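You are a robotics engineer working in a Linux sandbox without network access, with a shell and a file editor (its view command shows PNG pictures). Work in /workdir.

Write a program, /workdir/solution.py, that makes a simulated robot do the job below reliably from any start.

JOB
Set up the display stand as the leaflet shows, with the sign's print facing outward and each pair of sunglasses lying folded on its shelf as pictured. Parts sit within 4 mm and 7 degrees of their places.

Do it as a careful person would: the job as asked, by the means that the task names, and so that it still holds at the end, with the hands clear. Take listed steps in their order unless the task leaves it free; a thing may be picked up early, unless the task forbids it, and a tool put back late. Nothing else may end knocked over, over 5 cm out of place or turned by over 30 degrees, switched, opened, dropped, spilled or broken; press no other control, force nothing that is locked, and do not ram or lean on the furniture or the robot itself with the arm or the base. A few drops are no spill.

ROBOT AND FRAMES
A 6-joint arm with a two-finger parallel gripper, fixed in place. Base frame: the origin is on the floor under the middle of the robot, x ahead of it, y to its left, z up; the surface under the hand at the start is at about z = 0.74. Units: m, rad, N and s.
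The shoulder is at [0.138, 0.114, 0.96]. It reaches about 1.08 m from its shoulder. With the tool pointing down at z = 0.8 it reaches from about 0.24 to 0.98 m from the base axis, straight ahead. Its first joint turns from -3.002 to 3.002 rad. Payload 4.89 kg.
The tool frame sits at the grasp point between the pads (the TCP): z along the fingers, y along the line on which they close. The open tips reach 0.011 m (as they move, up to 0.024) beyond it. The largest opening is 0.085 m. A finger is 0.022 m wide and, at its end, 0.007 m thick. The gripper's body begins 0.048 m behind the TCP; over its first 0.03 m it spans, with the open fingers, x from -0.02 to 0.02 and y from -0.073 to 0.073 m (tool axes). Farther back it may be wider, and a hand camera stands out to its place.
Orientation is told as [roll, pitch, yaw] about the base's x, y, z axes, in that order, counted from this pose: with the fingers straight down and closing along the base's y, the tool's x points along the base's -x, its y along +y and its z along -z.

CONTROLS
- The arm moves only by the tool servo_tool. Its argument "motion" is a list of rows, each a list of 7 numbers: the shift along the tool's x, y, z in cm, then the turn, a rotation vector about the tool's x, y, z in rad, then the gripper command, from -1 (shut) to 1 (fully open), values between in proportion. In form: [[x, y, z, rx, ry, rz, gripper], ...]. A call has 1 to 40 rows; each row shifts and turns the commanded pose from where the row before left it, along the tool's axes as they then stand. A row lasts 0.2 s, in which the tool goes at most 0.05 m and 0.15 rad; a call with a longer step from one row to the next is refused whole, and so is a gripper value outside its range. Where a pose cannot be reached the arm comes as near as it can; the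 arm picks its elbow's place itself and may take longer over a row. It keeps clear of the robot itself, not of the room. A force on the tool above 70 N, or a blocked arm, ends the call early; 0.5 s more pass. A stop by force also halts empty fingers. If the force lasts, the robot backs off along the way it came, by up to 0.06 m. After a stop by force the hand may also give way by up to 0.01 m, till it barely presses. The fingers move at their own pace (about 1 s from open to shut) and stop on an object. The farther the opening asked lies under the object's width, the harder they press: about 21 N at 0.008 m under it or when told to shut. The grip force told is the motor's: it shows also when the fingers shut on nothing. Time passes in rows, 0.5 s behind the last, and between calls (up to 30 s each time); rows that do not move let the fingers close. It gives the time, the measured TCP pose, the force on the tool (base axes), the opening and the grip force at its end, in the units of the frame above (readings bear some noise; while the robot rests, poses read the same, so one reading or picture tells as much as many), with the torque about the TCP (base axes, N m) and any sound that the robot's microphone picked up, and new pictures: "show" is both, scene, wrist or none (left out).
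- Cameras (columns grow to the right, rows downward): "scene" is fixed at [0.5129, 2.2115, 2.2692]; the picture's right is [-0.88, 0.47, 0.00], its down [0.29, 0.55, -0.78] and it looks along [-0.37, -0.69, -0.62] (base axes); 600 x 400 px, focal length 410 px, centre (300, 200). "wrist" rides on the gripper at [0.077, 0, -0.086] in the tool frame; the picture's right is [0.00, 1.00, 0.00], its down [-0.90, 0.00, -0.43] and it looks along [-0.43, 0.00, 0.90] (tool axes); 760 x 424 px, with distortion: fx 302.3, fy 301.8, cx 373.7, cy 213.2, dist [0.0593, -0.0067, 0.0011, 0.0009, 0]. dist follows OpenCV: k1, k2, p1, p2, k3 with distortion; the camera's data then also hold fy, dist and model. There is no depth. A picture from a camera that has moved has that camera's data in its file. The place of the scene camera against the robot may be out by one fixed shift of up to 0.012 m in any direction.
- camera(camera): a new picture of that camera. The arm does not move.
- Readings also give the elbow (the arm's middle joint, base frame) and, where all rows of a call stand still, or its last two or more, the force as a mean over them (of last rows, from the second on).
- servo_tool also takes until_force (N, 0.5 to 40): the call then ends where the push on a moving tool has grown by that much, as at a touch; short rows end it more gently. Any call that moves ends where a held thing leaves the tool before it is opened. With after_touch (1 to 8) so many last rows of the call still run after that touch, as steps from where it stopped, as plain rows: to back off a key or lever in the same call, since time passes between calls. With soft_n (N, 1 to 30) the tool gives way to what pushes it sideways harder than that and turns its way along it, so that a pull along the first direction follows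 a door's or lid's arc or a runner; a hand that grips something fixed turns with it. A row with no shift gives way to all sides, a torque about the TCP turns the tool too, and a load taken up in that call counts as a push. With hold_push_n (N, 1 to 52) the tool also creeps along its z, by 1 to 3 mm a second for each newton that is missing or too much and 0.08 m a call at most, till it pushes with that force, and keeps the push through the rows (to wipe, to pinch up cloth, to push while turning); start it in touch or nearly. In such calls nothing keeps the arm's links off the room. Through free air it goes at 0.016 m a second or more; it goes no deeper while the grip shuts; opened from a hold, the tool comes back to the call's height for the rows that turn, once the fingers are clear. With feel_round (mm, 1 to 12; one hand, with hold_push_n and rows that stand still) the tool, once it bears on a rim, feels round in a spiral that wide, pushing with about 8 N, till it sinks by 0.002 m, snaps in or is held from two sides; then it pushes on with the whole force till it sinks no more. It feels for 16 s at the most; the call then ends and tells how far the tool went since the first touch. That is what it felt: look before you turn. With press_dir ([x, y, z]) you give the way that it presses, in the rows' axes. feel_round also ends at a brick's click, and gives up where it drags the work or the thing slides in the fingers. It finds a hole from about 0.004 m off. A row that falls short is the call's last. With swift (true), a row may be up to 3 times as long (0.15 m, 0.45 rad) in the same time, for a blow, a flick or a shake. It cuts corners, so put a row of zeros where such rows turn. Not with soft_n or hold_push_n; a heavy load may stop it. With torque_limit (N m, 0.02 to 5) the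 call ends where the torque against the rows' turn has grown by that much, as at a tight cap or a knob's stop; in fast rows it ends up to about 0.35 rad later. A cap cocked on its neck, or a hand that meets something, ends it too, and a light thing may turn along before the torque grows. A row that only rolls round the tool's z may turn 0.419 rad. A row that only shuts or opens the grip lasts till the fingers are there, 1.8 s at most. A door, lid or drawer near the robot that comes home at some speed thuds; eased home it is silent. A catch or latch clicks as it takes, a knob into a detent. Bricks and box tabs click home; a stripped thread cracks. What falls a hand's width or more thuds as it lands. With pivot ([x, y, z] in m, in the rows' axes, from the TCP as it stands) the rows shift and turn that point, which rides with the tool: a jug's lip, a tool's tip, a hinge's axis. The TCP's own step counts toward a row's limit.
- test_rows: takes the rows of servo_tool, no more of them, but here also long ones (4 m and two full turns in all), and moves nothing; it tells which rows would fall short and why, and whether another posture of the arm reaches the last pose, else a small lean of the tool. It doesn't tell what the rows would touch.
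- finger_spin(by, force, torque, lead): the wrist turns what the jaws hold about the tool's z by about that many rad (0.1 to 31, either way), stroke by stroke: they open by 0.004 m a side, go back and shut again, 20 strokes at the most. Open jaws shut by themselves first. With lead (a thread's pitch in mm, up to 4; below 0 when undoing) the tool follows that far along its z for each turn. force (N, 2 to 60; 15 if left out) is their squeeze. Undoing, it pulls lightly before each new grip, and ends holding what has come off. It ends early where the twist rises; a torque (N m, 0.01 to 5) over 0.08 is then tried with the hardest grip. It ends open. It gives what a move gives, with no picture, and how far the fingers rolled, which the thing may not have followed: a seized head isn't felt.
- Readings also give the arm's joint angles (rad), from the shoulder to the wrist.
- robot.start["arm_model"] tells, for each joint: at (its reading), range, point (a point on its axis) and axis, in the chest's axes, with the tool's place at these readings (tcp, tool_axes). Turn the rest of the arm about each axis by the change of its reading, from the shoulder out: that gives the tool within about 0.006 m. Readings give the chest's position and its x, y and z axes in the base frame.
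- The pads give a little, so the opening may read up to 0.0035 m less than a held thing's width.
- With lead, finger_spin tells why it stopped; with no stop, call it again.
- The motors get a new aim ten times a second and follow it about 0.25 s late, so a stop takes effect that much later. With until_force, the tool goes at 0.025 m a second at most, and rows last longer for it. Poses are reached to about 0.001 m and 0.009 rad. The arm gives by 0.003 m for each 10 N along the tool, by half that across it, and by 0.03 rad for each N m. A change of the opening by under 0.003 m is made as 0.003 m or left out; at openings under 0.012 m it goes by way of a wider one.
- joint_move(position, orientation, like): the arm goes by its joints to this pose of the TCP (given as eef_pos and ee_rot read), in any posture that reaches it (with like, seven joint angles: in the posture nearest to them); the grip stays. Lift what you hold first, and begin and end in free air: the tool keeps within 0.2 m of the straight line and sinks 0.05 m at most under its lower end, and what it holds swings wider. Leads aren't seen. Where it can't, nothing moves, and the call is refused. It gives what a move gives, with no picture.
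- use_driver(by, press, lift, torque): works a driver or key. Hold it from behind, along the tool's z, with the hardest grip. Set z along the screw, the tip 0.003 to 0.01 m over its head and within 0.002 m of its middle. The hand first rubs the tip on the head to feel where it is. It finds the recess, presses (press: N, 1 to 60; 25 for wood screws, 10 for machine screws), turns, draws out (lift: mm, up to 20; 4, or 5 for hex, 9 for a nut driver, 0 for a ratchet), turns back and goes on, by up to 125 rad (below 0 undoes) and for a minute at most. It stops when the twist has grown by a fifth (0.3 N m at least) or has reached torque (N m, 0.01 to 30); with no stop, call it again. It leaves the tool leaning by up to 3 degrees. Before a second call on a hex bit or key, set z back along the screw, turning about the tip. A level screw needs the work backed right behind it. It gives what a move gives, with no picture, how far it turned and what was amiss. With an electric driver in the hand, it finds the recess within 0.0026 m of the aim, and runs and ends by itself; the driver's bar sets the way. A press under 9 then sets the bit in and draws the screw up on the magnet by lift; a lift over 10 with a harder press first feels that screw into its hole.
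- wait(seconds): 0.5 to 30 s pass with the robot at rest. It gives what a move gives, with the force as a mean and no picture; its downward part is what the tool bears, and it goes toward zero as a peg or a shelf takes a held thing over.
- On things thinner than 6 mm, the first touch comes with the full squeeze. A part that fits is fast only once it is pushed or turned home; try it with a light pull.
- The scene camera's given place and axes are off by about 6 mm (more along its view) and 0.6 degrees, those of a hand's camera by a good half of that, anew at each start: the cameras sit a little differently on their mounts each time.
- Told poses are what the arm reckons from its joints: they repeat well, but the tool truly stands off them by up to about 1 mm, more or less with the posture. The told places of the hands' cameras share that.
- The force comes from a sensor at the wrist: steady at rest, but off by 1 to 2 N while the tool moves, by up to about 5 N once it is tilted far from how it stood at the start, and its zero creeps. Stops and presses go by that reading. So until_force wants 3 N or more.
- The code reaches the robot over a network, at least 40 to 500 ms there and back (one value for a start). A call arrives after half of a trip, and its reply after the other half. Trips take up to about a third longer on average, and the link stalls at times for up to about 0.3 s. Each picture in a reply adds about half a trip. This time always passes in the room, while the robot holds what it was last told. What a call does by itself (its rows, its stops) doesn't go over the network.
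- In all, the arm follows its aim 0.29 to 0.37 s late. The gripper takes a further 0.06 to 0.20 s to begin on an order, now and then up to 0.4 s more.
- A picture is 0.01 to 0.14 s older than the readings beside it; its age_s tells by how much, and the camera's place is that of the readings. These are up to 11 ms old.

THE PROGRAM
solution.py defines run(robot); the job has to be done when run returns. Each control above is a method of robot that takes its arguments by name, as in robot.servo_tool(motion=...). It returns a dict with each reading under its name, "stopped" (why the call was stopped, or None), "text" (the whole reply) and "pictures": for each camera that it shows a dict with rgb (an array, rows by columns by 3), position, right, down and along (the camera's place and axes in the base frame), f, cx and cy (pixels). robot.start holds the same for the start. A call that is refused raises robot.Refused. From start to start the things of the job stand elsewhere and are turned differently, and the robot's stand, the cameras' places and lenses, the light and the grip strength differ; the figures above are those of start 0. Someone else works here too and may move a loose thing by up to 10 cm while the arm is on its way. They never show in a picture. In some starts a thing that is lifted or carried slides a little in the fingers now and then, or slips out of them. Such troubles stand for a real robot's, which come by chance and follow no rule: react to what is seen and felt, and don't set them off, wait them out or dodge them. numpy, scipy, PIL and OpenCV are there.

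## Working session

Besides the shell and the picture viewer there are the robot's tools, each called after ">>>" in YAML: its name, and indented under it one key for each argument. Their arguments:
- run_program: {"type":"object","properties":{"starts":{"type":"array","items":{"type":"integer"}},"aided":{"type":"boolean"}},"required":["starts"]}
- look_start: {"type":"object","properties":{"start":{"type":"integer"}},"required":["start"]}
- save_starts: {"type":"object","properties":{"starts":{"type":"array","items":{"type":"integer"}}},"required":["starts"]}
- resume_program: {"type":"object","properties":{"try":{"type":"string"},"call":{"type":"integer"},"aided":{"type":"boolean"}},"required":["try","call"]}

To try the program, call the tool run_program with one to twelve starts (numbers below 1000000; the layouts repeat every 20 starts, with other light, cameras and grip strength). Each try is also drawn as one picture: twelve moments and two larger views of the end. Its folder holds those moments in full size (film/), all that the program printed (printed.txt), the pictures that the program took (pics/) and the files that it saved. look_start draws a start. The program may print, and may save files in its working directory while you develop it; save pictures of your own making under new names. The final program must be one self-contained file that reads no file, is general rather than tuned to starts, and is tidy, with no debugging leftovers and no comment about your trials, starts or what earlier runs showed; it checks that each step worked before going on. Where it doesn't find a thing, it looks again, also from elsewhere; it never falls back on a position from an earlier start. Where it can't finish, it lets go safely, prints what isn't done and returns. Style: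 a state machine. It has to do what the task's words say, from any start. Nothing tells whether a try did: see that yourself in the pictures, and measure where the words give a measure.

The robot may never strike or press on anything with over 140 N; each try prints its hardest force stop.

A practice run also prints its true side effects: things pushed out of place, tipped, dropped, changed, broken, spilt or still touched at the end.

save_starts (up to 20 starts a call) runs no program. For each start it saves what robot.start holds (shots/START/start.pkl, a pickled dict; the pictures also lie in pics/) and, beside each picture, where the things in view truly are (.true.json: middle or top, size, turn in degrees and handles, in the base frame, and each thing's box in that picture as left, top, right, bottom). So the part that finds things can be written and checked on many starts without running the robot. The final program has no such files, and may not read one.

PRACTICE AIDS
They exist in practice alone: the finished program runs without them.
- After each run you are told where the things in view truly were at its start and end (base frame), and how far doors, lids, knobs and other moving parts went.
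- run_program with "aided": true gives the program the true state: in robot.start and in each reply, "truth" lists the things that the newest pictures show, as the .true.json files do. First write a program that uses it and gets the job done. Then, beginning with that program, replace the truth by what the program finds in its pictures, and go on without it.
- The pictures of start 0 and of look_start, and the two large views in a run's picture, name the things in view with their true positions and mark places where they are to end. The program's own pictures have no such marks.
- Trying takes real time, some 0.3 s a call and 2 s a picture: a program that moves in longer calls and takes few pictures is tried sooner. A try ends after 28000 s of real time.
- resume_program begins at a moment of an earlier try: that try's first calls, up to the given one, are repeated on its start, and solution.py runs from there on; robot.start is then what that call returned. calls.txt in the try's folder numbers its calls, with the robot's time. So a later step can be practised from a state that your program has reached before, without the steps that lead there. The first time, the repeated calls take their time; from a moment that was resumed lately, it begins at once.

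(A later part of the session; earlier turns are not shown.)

```bash
cd /workdir && ls && wc -l src/* && md5sum solution.py && ls runs | tail -20 && free -m
```

```text
dev
pics
runs
shots
solution.py
src
src_v015
src_v024
src_v026
src_v029
src_v040
src_v043
src_v054
start0
  167 src/a_geometry.py
  399 src/b_vision.py
  473 src/c_models.py
  138 src/d_arm.py
  764 src/e_job.py
 1941 total
a29f2231bd235d9f902b6c8e6d30829d  solution.py
053_start62
053_start63
054_start64
054_start65
054_start66
054_start67
054_start68
054_start69
055_start200
055_start201
055_start202
055_start203
055_start204
055_start205
055_start206
055_start207
055_start208
055_start209
055_start210
055_start211
               total        used        free      shared  buff/cache   available
Mem:            3984         377        3597          13         245        3607
Swap:              0           0           0
```

```bash
cd /workdir && cat src/a_geometry.py src/b_vision.py
```

```text
"""Sets up the sunglasses display stand as its leaflet shows."""
from collections import Counter
from itertools import product

import cv2
import numpy as np
from scipy.optimize import least_squares
from scipy.spatial import ConvexHull
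from scipy.spatial.transform import Rotation

MM = 0.001
DEG = np.pi / 180
AHEAD, LEFT, UP = np.eye(3)


# ---------------------------------------------------------------- geometry

def turn(x=0.0, y=0.0, z=0.0):
    """Rotation matrix of a rotation vector."""
    return Rotation.from_rotvec([x, y, z]).as_matrix()


def rotvec(rot):
    return Rotation.from_matrix(rot).as_rotvec()


def frame(pos=(0, 0, 0), rot=None):
    pose = np.eye(4)
    pose[:3, 3] = pos
    if rot is not None:
        pose[:3, :3] = rot
    return pose


def inverse(pose):
    return frame(-pose[:3, :3].T @ pose[:3, 3], pose[:3, :3].T)


def carry(pose, points):
    """Points of a frame, seen from outside it."""
    return np.asarray(points, float) @ pose[:3, :3].T + pose[:3, 3]


def shifted(pose, by):
    return frame(pose[:3, 3] + by, pose[:3, :3])


def swung(pose, point, spin):
    """A pose turned about a point by a rotation vector."""
    return frame(point, turn(*spin)) @ frame(-point) @ pose


def wrap(angle):
    return (angle + np.pi) % (2 * np.pi) - np.pi


def unit(vectors):
    return vectors / np.maximum(np.linalg.norm(vectors, axis=-1, keepdims=True), 1e-12)


def heading(vector):
    return np.arctan2(vector[1], vector[0])


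def slant(pose):
    """The angle by which a frame's z leans from the vertical."""
    return np.arccos(np.clip(pose[2, 2], -1, 1))


def gap(a, b):
    """Distance and angle between two poses."""
    return np.linalg.norm(a[:3, 3] - b[:3, 3]), np.linalg.norm(rotvec(a[:3, :3].T @ b[:3, :3]))


def ramp(values, low, high):
    return np.clip((values - low) / (high - low), 0, 1)


class Box:
    """A block between two corners, given in the axes of a pose."""

    def __init__(self, low, high, pose=None):
        self.low, self.high = np.minimum(low, high).astype(float), np.maximum(low, high).astype(float)
        self.pose = np.eye(4) if pose is None else pose

    def at(self, pose):
        return Box(self.low, self.high, pose @ self.pose)

    def grown(self, by):
        return Box(self.low - by, self.high + by, self.pose)

    def corners(self):
        picks = np.array([[i & 1, i >> 1 & 1, i >> 2] for i in range(8)])
        return carry(self.pose, self.low + picks * (self.high - self.low))

    def column(self):
        """The upright block that holds this one and all that lies under it."""
        longest = np.argmax((self.high - self.low) * np.linalg.norm(self.pose[:2, :3], axis=0))
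        level = frame(rot=turn(z=heading(self.pose[:, longest])))
        corners = carry(inverse(level), self.corners())
        return Box(corners.min(0) * [1, 1, 0], corners.max(0), level)

    def skin(self, step):
        """Points on the faces."""
        counts = np.ceil((self.high - self.low) / step).astype(int) + 1
        index = np.indices(counts).reshape(3, -1).T
        index = index[((index == 0) | (index == counts - 1)).any(1)]
        return carry(self.pose, self.low + index / (counts - 1) * (self.high - self.low))

    def distance(self, points):
        """Distance of points from the block, below zero inside it."""
        local = carry(inverse(self.pose), points)
        out = np.maximum(self.low - local, local - self.high)
        return np.linalg.norm(np.maximum(out, 0), axis=-1) + np.minimum(out.max(-1), 0)

    def hides(self, eye, points):
        """Whether the block stands between the eye and each point."""
        back = inverse(self.pose)
        start = carry(back, eye)
        way = carry(back, points) - start
        way[np.abs(way) < 1e-9] = 1e-9
        a, b = (self.low - start) / way, (self.high - start) / way
        enter, leave = np.minimum(a, b).max(-1), np.maximum(a, b).min(-1)
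        return (enter < leave) & (enter < 1) & (leave > 0)


def block(x, y, z):
    """A box from its three spans in millimetres."""
    low, high = np.array([x, y, z], float).T * MM
    return Box(low, high)


# ---------------------------------------------------------------- the hand

MAX_OPENING = 0.085
FINGERS_DOWN = np.diag([-1.0, 1.0, -1.0])
CAMERA_MOUNT = frame([0.0768, 0, -0.086], turn(y=-25.43 * DEG) @ turn(z=np.pi / 2))


def tool_pose(reply):
    return frame(reply["eef_pos"], Rotation.from_euler("xyz", reply["ee_rot"]).as_matrix() @ FINGERS_DOWN)


def tip_reach(opening):
    """How far the fingertips stand beyond the tool's frame; the fingers swing on links."""
    return np.sqrt(0.05715 ** 2 - (opening / 2 - 0.0054) ** 2) - 0.0325


def finger_boxes(opening):
    """Pads, finger backs and links, in the tool's frame."""
    tip, pad = tip_reach(opening) / MM, opening / 2 / MM
    boxes = []
    for side in (1, -1):
        boxes += [block((-11, 11), (side * pad, side * (pad + 8)), (tip - 38, tip)),
                  block((-8, 8), (side * pad, side * (pad + 15)), (tip - 38, tip - 7)),
                  block((-15, 15), (side * (pad + 1), side * (pad + 24)), (tip - 52, tip - 30)),
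                  block((-20, 20), (side * max(pad - 8, 3), side * max(pad + 28, 48)), (-48, tip - 42))]
    return boxes


def knuckle_box(opening):
    half = 56 + 0.2 * opening / MM
    return block((-20, 20), (-half, half), (-70, -48))


BODY_BOXES = [block((-20, 20), (-73, 73), (-100, -70)), block((-42, 42), (-46, 46), (-150, -78)),
              block((40, 105), (-50, 50), (-135, -70)), block((-50, 50), (-50, 50), (-280, -150))]
# ---------------------------------------------------------------- pictures

class Camera:
    """What is learnt about the hand's camera: its seat on the hand and its colour cast."""

    def __init__(self):
        self.mount = CAMERA_MOUNT
        self.cast = np.zeros(2)
        self.level = 135.0

    def balance(self, views):
        """Takes the table top, the commonest near-grey that is not warm, as neutral."""
        tint = np.concatenate([view.tint()[::4, ::4][view.img[::4, ::4].min(2) > 60] for view in views])
        counts, edges = np.histogramdd(tint, bins=40, range=[(-0.3, 0.1), (-0.25, 0.2)])
        peak = np.unravel_index(cv2.GaussianBlur(counts, (0, 0), 1.5).argmax(), counts.shape)
        self.cast = np.array([(edge[i] + edge[i + 1]) / 2 for edge, i in zip(edges, peak)])
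        for view in views:
            view.cues.clear()


def yellowness(img):
    """Near 0.8 on brass in any light, and the glints: small white or pale yellow patches next to brass."""
    red, green, blue = np.moveaxis(img, 2, 0)
    warm = 0.7 * red + 0.3 * green
    share = (warm - blue) / (warm + 12)
    beside, glints = cv2.dilate(share, np.ones((5, 5))) > 0.62, np.zeros_like(share)
    for glare in (green > 215, (green > 140) & (green > 0.91 * red) & (blue < 0.75 * green)):
        _, labels, stats, _ = cv2.connectedComponentsWithStats(glare.astype(np.uint8))
        on_brass = np.bincount(labels[beside], minlength=len(stats)) > 2
        glints[(on_brass & (stats[:, cv2.CC_STAT_AREA] < 1500))[labels]] = 1
    glints = np.minimum(1.6 * cv2.GaussianBlur(glints, (0, 0), 0.8), 1)
    return share + np.maximum(0.75 - share, 0) * glints, glints


class View:
    """A picture of the hand's camera with the pose that it was taken from."""

    def __init__(self, camera, reply, load=()):
        picture = reply["pictures"]["wrist"]
        self.camera = camera
        self.tool = tool_pose(reply)
        img = cv2.GaussianBlur(np.asarray(picture["rgb"], np.float32), (0, 0), 0.7)
        yellow, self.glints = yellowness(img)
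        self.layers = np.dstack([img, 160 * yellow])
        self.img = self.layers[..., :3]
        self.focal = np.array([picture["f"], picture.get("fy", picture["f"])])
        self.centre = np.array([picture["cx"], picture["cy"]])
        self.dist = np.array(picture.get("dist", np.zeros(5)), float)
        self.size = np.array(self.img.shape[1::-1])
        self.opening = min(reply["grip_width"], MAX_OPENING)
        self.hand = [box.at(self.tool) for box in finger_boxes(self.opening)]
        self.load = [box.at(self.tool) for box in load]
        self.cues = {}

    @property
    def eye(self):
        return carry(self.tool, self.camera.mount[:3, 3])

    def project(self, points, mount=None):
        local = carry(inverse(self.tool @ (self.camera.mount if mount is None else mount)), points)
        depth = np.maximum(local[..., 2], 1e-3)
        x, y = np.clip(local[..., 0] / depth, -2, 2), np.clip(local[..., 1] / depth, -2, 2)
        k1, k2, p1, p2, k3 = self.dist
        r2 = x * x + y * y
        gain = 1 + r2 * (k1 + r2 * (k2 + r2 * k3))
        bent = [x * gain + 2 * p1 * x * y + p2 * (r2 + 2 * x * x), y * gain + p1 * (r2 + 2 * y * y) + 2 * p2 * x * y]
        return np.stack(bent, -1) * self.focal + self.centre

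    def sees(self, points, blocks=()):
        """Whether each point lies in the picture and behind neither the hand nor one of the blocks."""
        pixels = self.project(points)
        seen = ((pixels > 4) & (pixels < self.size - 5)).all(-1)
        for box in [box.grown(0.7 * MM) for box in self.hand] + list(blocks):
            seen &= ~box.hides(self.eye, points)
        return seen

    @staticmethod
    def sample(image, pixels):
        return cv2.remap(image, pixels.astype(np.float32, copy=False), None, cv2.INTER_LINEAR)

    def tint(self):
        logs = np.log(self.img + 6)
        return logs[..., [0, 2]] - logs[..., 1:2]

    def cover(self, boxes):
        """For each pixel, the height up to which it is accounted for by the hand or by one of (height, box)."""
        heights = np.zeros(self.img.shape[:2], np.float32)
        for height, box in sorted(boxes, key=lambda pair: pair[0]) + [(2, box) for box in self.hand + self.load]:
            pixels = self.project(box.grown(2 * MM).skin(0.015))
            pixels = pixels[(np.abs(pixels - self.centre) < 2 * self.focal).all(1)]
            if len(pixels):
                cv2.fillConvexPoly(heights, cv2.convexHull(pixels.astype(np.int32)), float(height))
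        return heights

    def cue(self, name):
        """How much each pixel looks like the named stuff, from 0 to 1; "not ..." gives the rest."""
        if name.startswith("not "):
            return 1 - self.cue(name[4:])
        if not self.cues:
            self._find_cues()
        return self.cues[name]

    def _find_cues(self):
        red, blue = np.moveaxis(self.tint() - self.camera.cast, 2, 0)
        grey = self.img.mean(2)
        table = (np.abs(red) < 0.04) & (np.abs(blue) < 0.06) & (grey > 60) & (grey < 200)
        level = np.percentile(grey[table], 70) if table.mean() > 0.03 else self.camera.level
        light, brightest = grey / level, self.img.max(2) / level
        cues = {
            "dark": ramp(brightest, 0.62, 0.42),
            "black": ramp(cv2.erode(brightest, np.ones((4, 4), np.uint8)), 0.75, 0.5),
            "white": ramp(light, 1.12, 1.28) * ramp(red - blue, 0.23, 0.15),
            "walnut": ramp(red, 0.12, 0.2) * ramp(light, 1.25, 1.05) * ramp(blue, -0.8, -0.6),
            "yellow": np.maximum(ramp(blue, -0.55, -0.85) * ramp(red, 0.0, 0.1), self.glints),
            "pink": ramp(red, 0.2, 0.32) * ramp(blue + 0.2 * red, 0.02, 0.12) * ramp(brightest, 0.6, 0.8),
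            "teal": ramp(red, -0.2, -0.45),
            "print": ramp(cv2.morphologyEx(np.log(grey + 10), cv2.MORPH_TOPHAT, np.ones((9, 9), np.uint8)), 0.1, 0.4),
        }
        cues.update({"near " + name: cv2.dilate(cues[name], np.ones((5, 5))) for name in ("yellow", "teal", "pink")})
        cues["table"] = ramp(np.hypot(1.6 * red, blue), 0.12, 0.07) * ramp(grey, 35, 55) * (1 - cues["white"])
        self.cues = {name: cue.astype(np.float32) for name, cue in cues.items()}


# ---------------------------------------------------------------- fitting outlines

ANY, BRIGHTER, DARKER = (0, 0, 0, 0), (1, 1, 1, 0), (-1, -1, -1, 0)
YELLOWER, BLUER, WHITER = (0, 0, 0, 1), (0, 0, 0, -1), (1, 1, 1, -2)


class Edges:
    """Points on a thing's edges, each with the edge's way, the two faces that meet there and its shade.

    The shade is the red, green, blue and yellowness by which the thing differs from what lies beyond the edge.
    An outline edge counts only where the thing ends against the background, any other while its first face shows.
    """

    FIELDS = ("points", "ways", "faces", "others", "shades", "outline")

    def __init__(self, points, ways, faces, others, shades=ANY, outline=False):
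        self.points = np.asarray(points, float)
        self.ways, self.faces, self.others, self.shades = (
            np.broadcast_to(unit(np.asarray(v, float)), (len(points), np.shape(v)[-1]))
            for v in (ways, faces, others, shades))
        self.outline = np.broadcast_to(outline, len(self.points))

    def __add__(self, other):
        return Edges(*(np.concatenate([getattr(self, f), getattr(other, f)]) for f in self.FIELDS))

    def at(self, pose):
        turned = (vectors @ pose[:3, :3].T for vectors in (self.ways, self.faces, self.others))
        return Edges(carry(pose, self.points), *turned, self.shades, self.outline)

    def only(self, keep):
        return Edges(*(getattr(self, f)[keep] for f in self.FIELDS))


class Trace:
    """The contrast that one view shows across each visible edge point of a posed thing.

    Offsets count in pixels, or close up in the grain of the models.
    """

    STEP = 0.5
    GRAIN = 0.5 * MM

    def __init__(self, view, edges, pose, blocks, reach):
        rot = pose[:3, :3]
        points = carry(pose, edges.points)
        sight = unit(view.eye - points)
        first, second = ((sight * (normals @ rot.T)).sum(1) for normals in (edges.faces, edges.others))
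        keep = np.where(edges.outline, first * second < 0, first > 0.1)
        keep &= np.abs((sight * (edges.ways @ rot.T)).sum(1)) < 0.985
        self.in_front = int(keep.sum())
        keep[keep] = view.sees(points[keep], blocks)
        self.view, self.edges, self.points = view, edges.only(keep), points[keep]
        self.count = len(self.points)
        if not self.count:
            return
        self.pixels = view.project(self.points)
        along = unit(view.project(self.points + self.edges.ways @ rot.T * 1e-4) - self.pixels)
        outward = np.where(self.edges.outline[:, None], self.edges.faces + self.edges.others, self.edges.others)
        outward = view.project(self.points + outward @ rot.T * 1e-4) - self.pixels
        self.across = along[:, ::-1] * [1, -1]
        self.across *= np.where((self.across * outward).sum(1) < 0, -1, 1)[:, None]
        self.scale = np.maximum(1, self.GRAIN * view.focal[0] / np.linalg.norm(self.points - view.eye, axis=1))
        self._read(along, reach)

    def _read(self, along, reach):
        steps = np.arange(-reach - 1, reach + 1.01, self.STEP)
        line = self.pixels[:, None] + steps[:, None] * (self.across * self.scale[:, None])[:, None]
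        colour = np.mean([self.view.sample(self.view.layers, line + k * along[:, None]) for k in (-1.5, 0, 1.5)], 0)
        drop = colour[:, :-2] - colour[:, 2:]
        shades = self.edges.shades[:, None]
        size = np.where(shades.any(2), np.maximum((drop * shades).sum(2), 0), np.linalg.norm(drop[..., :3], axis=2))
        size /= np.sqrt(3)
        strongest = cv2.dilate(size, np.ones((1, 13), np.uint8))
        self.steps = steps[1:-1]
        before, after = np.roll(size, 1, 1), np.roll(size, -1, 1)
        peaks = (size > before) & (size >= after)
        peaks[:, [0, -1]] = False
        self.peak_weight = ramp(size, 1.5, 9) * (size / (strongest + 1e-6)) ** 2 * peaks
        self.peak_rank = self.peak_weight * (0.7 + 0.3 * ramp(size, 9, 30))
        self.peak_at = self.steps + self.STEP * peaks * (after - before) / (2 * (2 * size - before - after) + 1e-9)

    def offsets(self, points, mount=None):
        """How far across the edges these points show from the traced ones."""
        return ((self.view.project(points, mount) - self.pixels) * self.across).sum(1) / self.scale

    def slopes(self, moves):
        return np.stack([self.offsets(self.points + move * 1e-4) for move in moves], 1) / 1e-4

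    def match(self, expected, width):
        """The offset of the likeliest edge near each expected offset, and how far to trust it."""
        odds = self.peak_weight * np.exp(-0.5 * ((self.peak_at - expected[:, None]) / width) ** 2)
        total = odds.sum(1)
        return (odds * self.peak_at).sum(1) / (total + 1e-9), total / (total + 0.25)

    def hits(self):
        return (self.peak_weight * (np.abs(self.peak_at) < 1.2)).max(1) > 0.3


class Fit:
    """A pose with the share of its edges that the views confirm, all and the last alone, and the share they show."""

    def __init__(self, pose, quality=0.0, latest=0.0, shown=0.0):
        self.pose, self.quality, self.latest, self.shown = pose, quality, latest, shown


def best_shift(traces, slopes, rng):
    """Searches the moves, in units of their leeway, for the one that lays most edges on peaks of contrast."""
    peaks = np.concatenate([trace.peak_rank for trace in traces]).astype(np.float32)
    steps, rows = traces[0].steps, np.arange(len(peaks))
    mean, spread = np.zeros(slopes.shape[1]), np.eye(slopes.shape[1])
    for blur in (5, 4, 3, 2, 1.5):
        smooth = np.max([np.roll(peaks, k, 1) * np.float32(np.exp(-0.5 * (k / blur) ** 2)) for k in range(-10, 11)], 0)
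        tries = rng.multivariate_normal(mean, spread, 500)
        tries[0] = mean
        index = np.clip(np.rint((tries @ slopes.T - steps[0]) / Trace.STEP), 0, len(steps) - 1).astype(int)
        scores = smooth[rows, index].mean(1) * np.exp(-0.015 * (tries ** 2).sum(1))
        elite = tries[np.argsort(-scores)[:20]]
        mean = elite[:5].mean(0)
        spread = np.atleast_2d(np.cov(elite.T)) * 1.5 + 1e-4 * np.eye(len(mean))
    return mean


def fit_pose(edges, pose, views, leeway, blocks=(), own=(), axes=np.eye(3), about=None, held=False):
    """Moves a pose onto the pictures' edges.

    The leeway is three shifts (mm) and three turns (degrees) in the given axes. Blocks stand in the room and may
    hide edges; so may the thing's own boxes, which move with it, and the hand's load, unless the thing is held.
    """
    leeway = np.array(leeway) * np.repeat([MM, DEG], 3)
    free = np.nonzero(leeway)[0]
    about = pose[:3, 3] if about is None else about

    def posed(state):
        step = np.zeros(6)
        step[free] = state * leeway[free]
        return shifted(swung(pose, about, axes @ step[3:]), axes @ step[:3])

    def read(state, reach):
        """The traces, how they shift with each free move, and the share of the edges that the best view shows."""
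        now = posed(state)
        hiding = [*blocks, *(box.at(now) for box in own)]
        traces = [Trace(view, edges, now, hiding + ([] if held else view.load), reach) for view in views]
        shown = max(trace.count / max(trace.in_front, 1) for trace in traces)
        traces = [trace for trace in traces if trace.count]
        slopes = [trace.slopes([axes[:, i] if i < 3 else np.cross(axes[:, i - 3], trace.points - about)
                                for i in free]) * leeway[free] for trace in traces]
        return traces if sum(trace.count for trace in traces) >= 12 else [], slopes, shown

    def settle(state):
        for widths, reach in (((2, 1.5, 1, 1), 8), ((1, 0.8, 0.7, 0.7), 5), ((), 5)):
            traces, slopes, shown = read(state, reach)
            if not traces:
                return Fit(pose)
            every, step = np.concatenate(slopes), np.zeros(len(free))
            for width in widths:
                found, trust = np.concatenate([trace.match(s @ step, width) for trace, s in zip(traces, slopes)], 1)
                weighted = every.T * trust * min(1, 40 / len(every))
                stiffness = weighted @ every / 0.25 + np.eye(len(free))
                step = np.linalg.solve(stiffness, weighted @ found / 0.25 - state)
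            state = state + step
        hits = [trace.hits() for trace in traces]
        return Fit(posed(state), np.concatenate(hits).mean(), hits[-1].mean() * (traces[-1].view is views[-1]), shown)

    start = np.zeros(len(free))
    traces, slopes, _ = read(start, 30)
    if not traces:
        return Fit(pose)
    near, far = settle(start), settle(best_shift(traces, np.concatenate(slopes), np.random.default_rng(0)))
    return far if far.quality > near.quality else near


def calibrate(camera, edges, views, poses):
    """Finds the camera's seat from views of one level thing, each with its own fit; gives the thing's Fit."""
    start, first = camera.mount, frame(poses[-1][:3, 3], turn(z=heading(poses[-1][:, 0])))
    state = np.zeros(10)
    doubt = np.repeat([8 * MM, 0.8 * DEG], 3)

    def unpack(x):
        return start @ frame(x[:3], turn(*x[3:6])), frame(first[:3, 3] + x[6:9], turn(z=x[9]) @ first[:3, :3])

    for width in (1.5, 1.5, 1, 0.7):
        traces = [trace for trace in (Trace(v, edges, p, (), 6) for v, p in zip(views, poses)) if trace.count]
        matches = [trace.match(np.zeros(trace.count), width) for trace in traces]

        def misses(x):
            mount, pose = unpack(x)
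            return np.concatenate([x[:6] / doubt] + [
                np.sqrt(trust) * (trace.offsets(carry(pose, trace.edges.points), mount) - found)
                for trace, (found, trust) in zip(traces, matches)])

        state = least_squares(misses, state, x_scale=1e-3, loss="soft_l1").x
        camera.mount, pose = unpack(state)
        poses = [pose] * len(views)
    traces = [Trace(view, edges, pose, (), 5) for view in views]
    return Fit(pose, min(trace.hits().mean() for trace in traces if trace.count))


# ---------------------------------------------------------------- searching for things

class Chart:
    """A patch of the room seen from above: the views' cues, laid onto level planes."""

    def __init__(self, views, middle, radius, cell):
        self.views, self.middle, self.radius, self.cell = views, middle, radius, cell
        self.pad = int(0.25 / cell)
        self.size = 2 * int(radius / cell) + 1
        steps = (np.arange(self.size + 2 * self.pad) - self.size // 2 - self.pad) * cell
        self.xs, self.ys = middle[0] + steps, middle[1] + steps
        self.index = np.stack(np.meshgrid(*[np.arange(len(steps)) / 4] * 2), -1).astype(np.float32)
        self.ignore(())

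    def covers(self, pose, margin=0.0):
        return np.abs(pose[:2, 3] - self.middle[:2]).max() < self.radius + margin

    def ignore(self, boxes):
        """Leaves out the pixels that boxes account for, each of (height, box) on the planes under its height."""
        self.hidden = [view.cover(boxes) for view in self.views]
        self.layers = {}

    def blend(self, cue, pixels, heights):
        """The mean cue at some points, given by their pixels in each view; 0.4 where no view shows them."""
        total, seen = 0.2, 0.5
        for view, hidden, where in zip(self.views, self.hidden, pixels):
            free = View.sample(2 - hidden, where) > 2 - heights - 4 * MM
            total, seen = total + View.sample(view.cue(cue), where) * free, seen + free
        return np.float32(total / seen)

    def layer(self, cue, level):
        """The cue on the plane at so many cells' height."""
        if (cue, level) not in self.layers:
            x, y = np.meshgrid(self.xs[::4], self.ys[::4], indexing="ij")
            plane = np.stack([x, y, np.full_like(x, level * self.cell)], -1)
            pixels = (View.sample(view.project(plane).astype(np.float32), self.index) for view in self.views)
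            self.layers[cue, level] = self.blend(cue, pixels, level * self.cell)
        return self.layers[cue, level]

    def rate(self, marks, pose):
        """How well a thing in this pose suits the cues."""
        result = 1.0
        for cue, points in marks:
            points = carry(pose, points)[None]
            result *= self.blend(cue, [view.project(points) for view in self.views], points[..., 2]).mean()
        return result ** (1 / len(marks))

    def clearings(self, height):
        """Places on the bare table, and how far it is bare round each."""
        bare = self.layer("table", round(height / self.cell)) > 0.65
        room = cv2.distanceTransform(bare.astype(np.uint8), cv2.DIST_L2, 5)[::4, ::4] * self.cell
        i, j = np.nonzero(room)
        return np.stack([self.xs[4 * i], self.ys[4 * j], np.full(len(i), height)], 1), room[i, j]

    def score(self, marks, pose):
        """For each cell, how well a thing of this height and turn would suit the cues there."""
        result = np.ones((self.size, self.size), np.float32)
        for cue, points in marks:
            total = np.zeros_like(result)
            spots = carry(pose, points) / self.cell
            for (i, j), level in zip(np.rint(spots[:, :2]).astype(int) + self.pad, np.rint(spots[:, 2] / 2) * 2):
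                total += self.layer(cue, level)[i:i + self.size, j:j + self.size]
            result *= total / len(points)
        return result ** (1 / len(marks))

    def search(self, marks, rests, count):
        """The best few places for a thing that lies in one of the given rests: [(score, pose)]."""
        best, which = np.zeros((self.size, self.size), np.float32), np.zeros((self.size, self.size), int)
        for number, rest in enumerate(rests):
            score = self.score(marks, rest)
            which[score > best] = number
            best = np.maximum(best, score)
        found, apart = [], int(0.015 / self.cell)
        for _ in range(count):
            i, j = np.unravel_index(best.argmax(), best.shape)
            place = [self.xs[i + self.pad], self.ys[j + self.pad], 0]
            found.append((float(best[i, j]), shifted(rests[which[i, j]], place)))
            best[max(i - apart, 0):i + apart + 1, max(j - apart, 0):j + apart + 1] = 0
        return found
```

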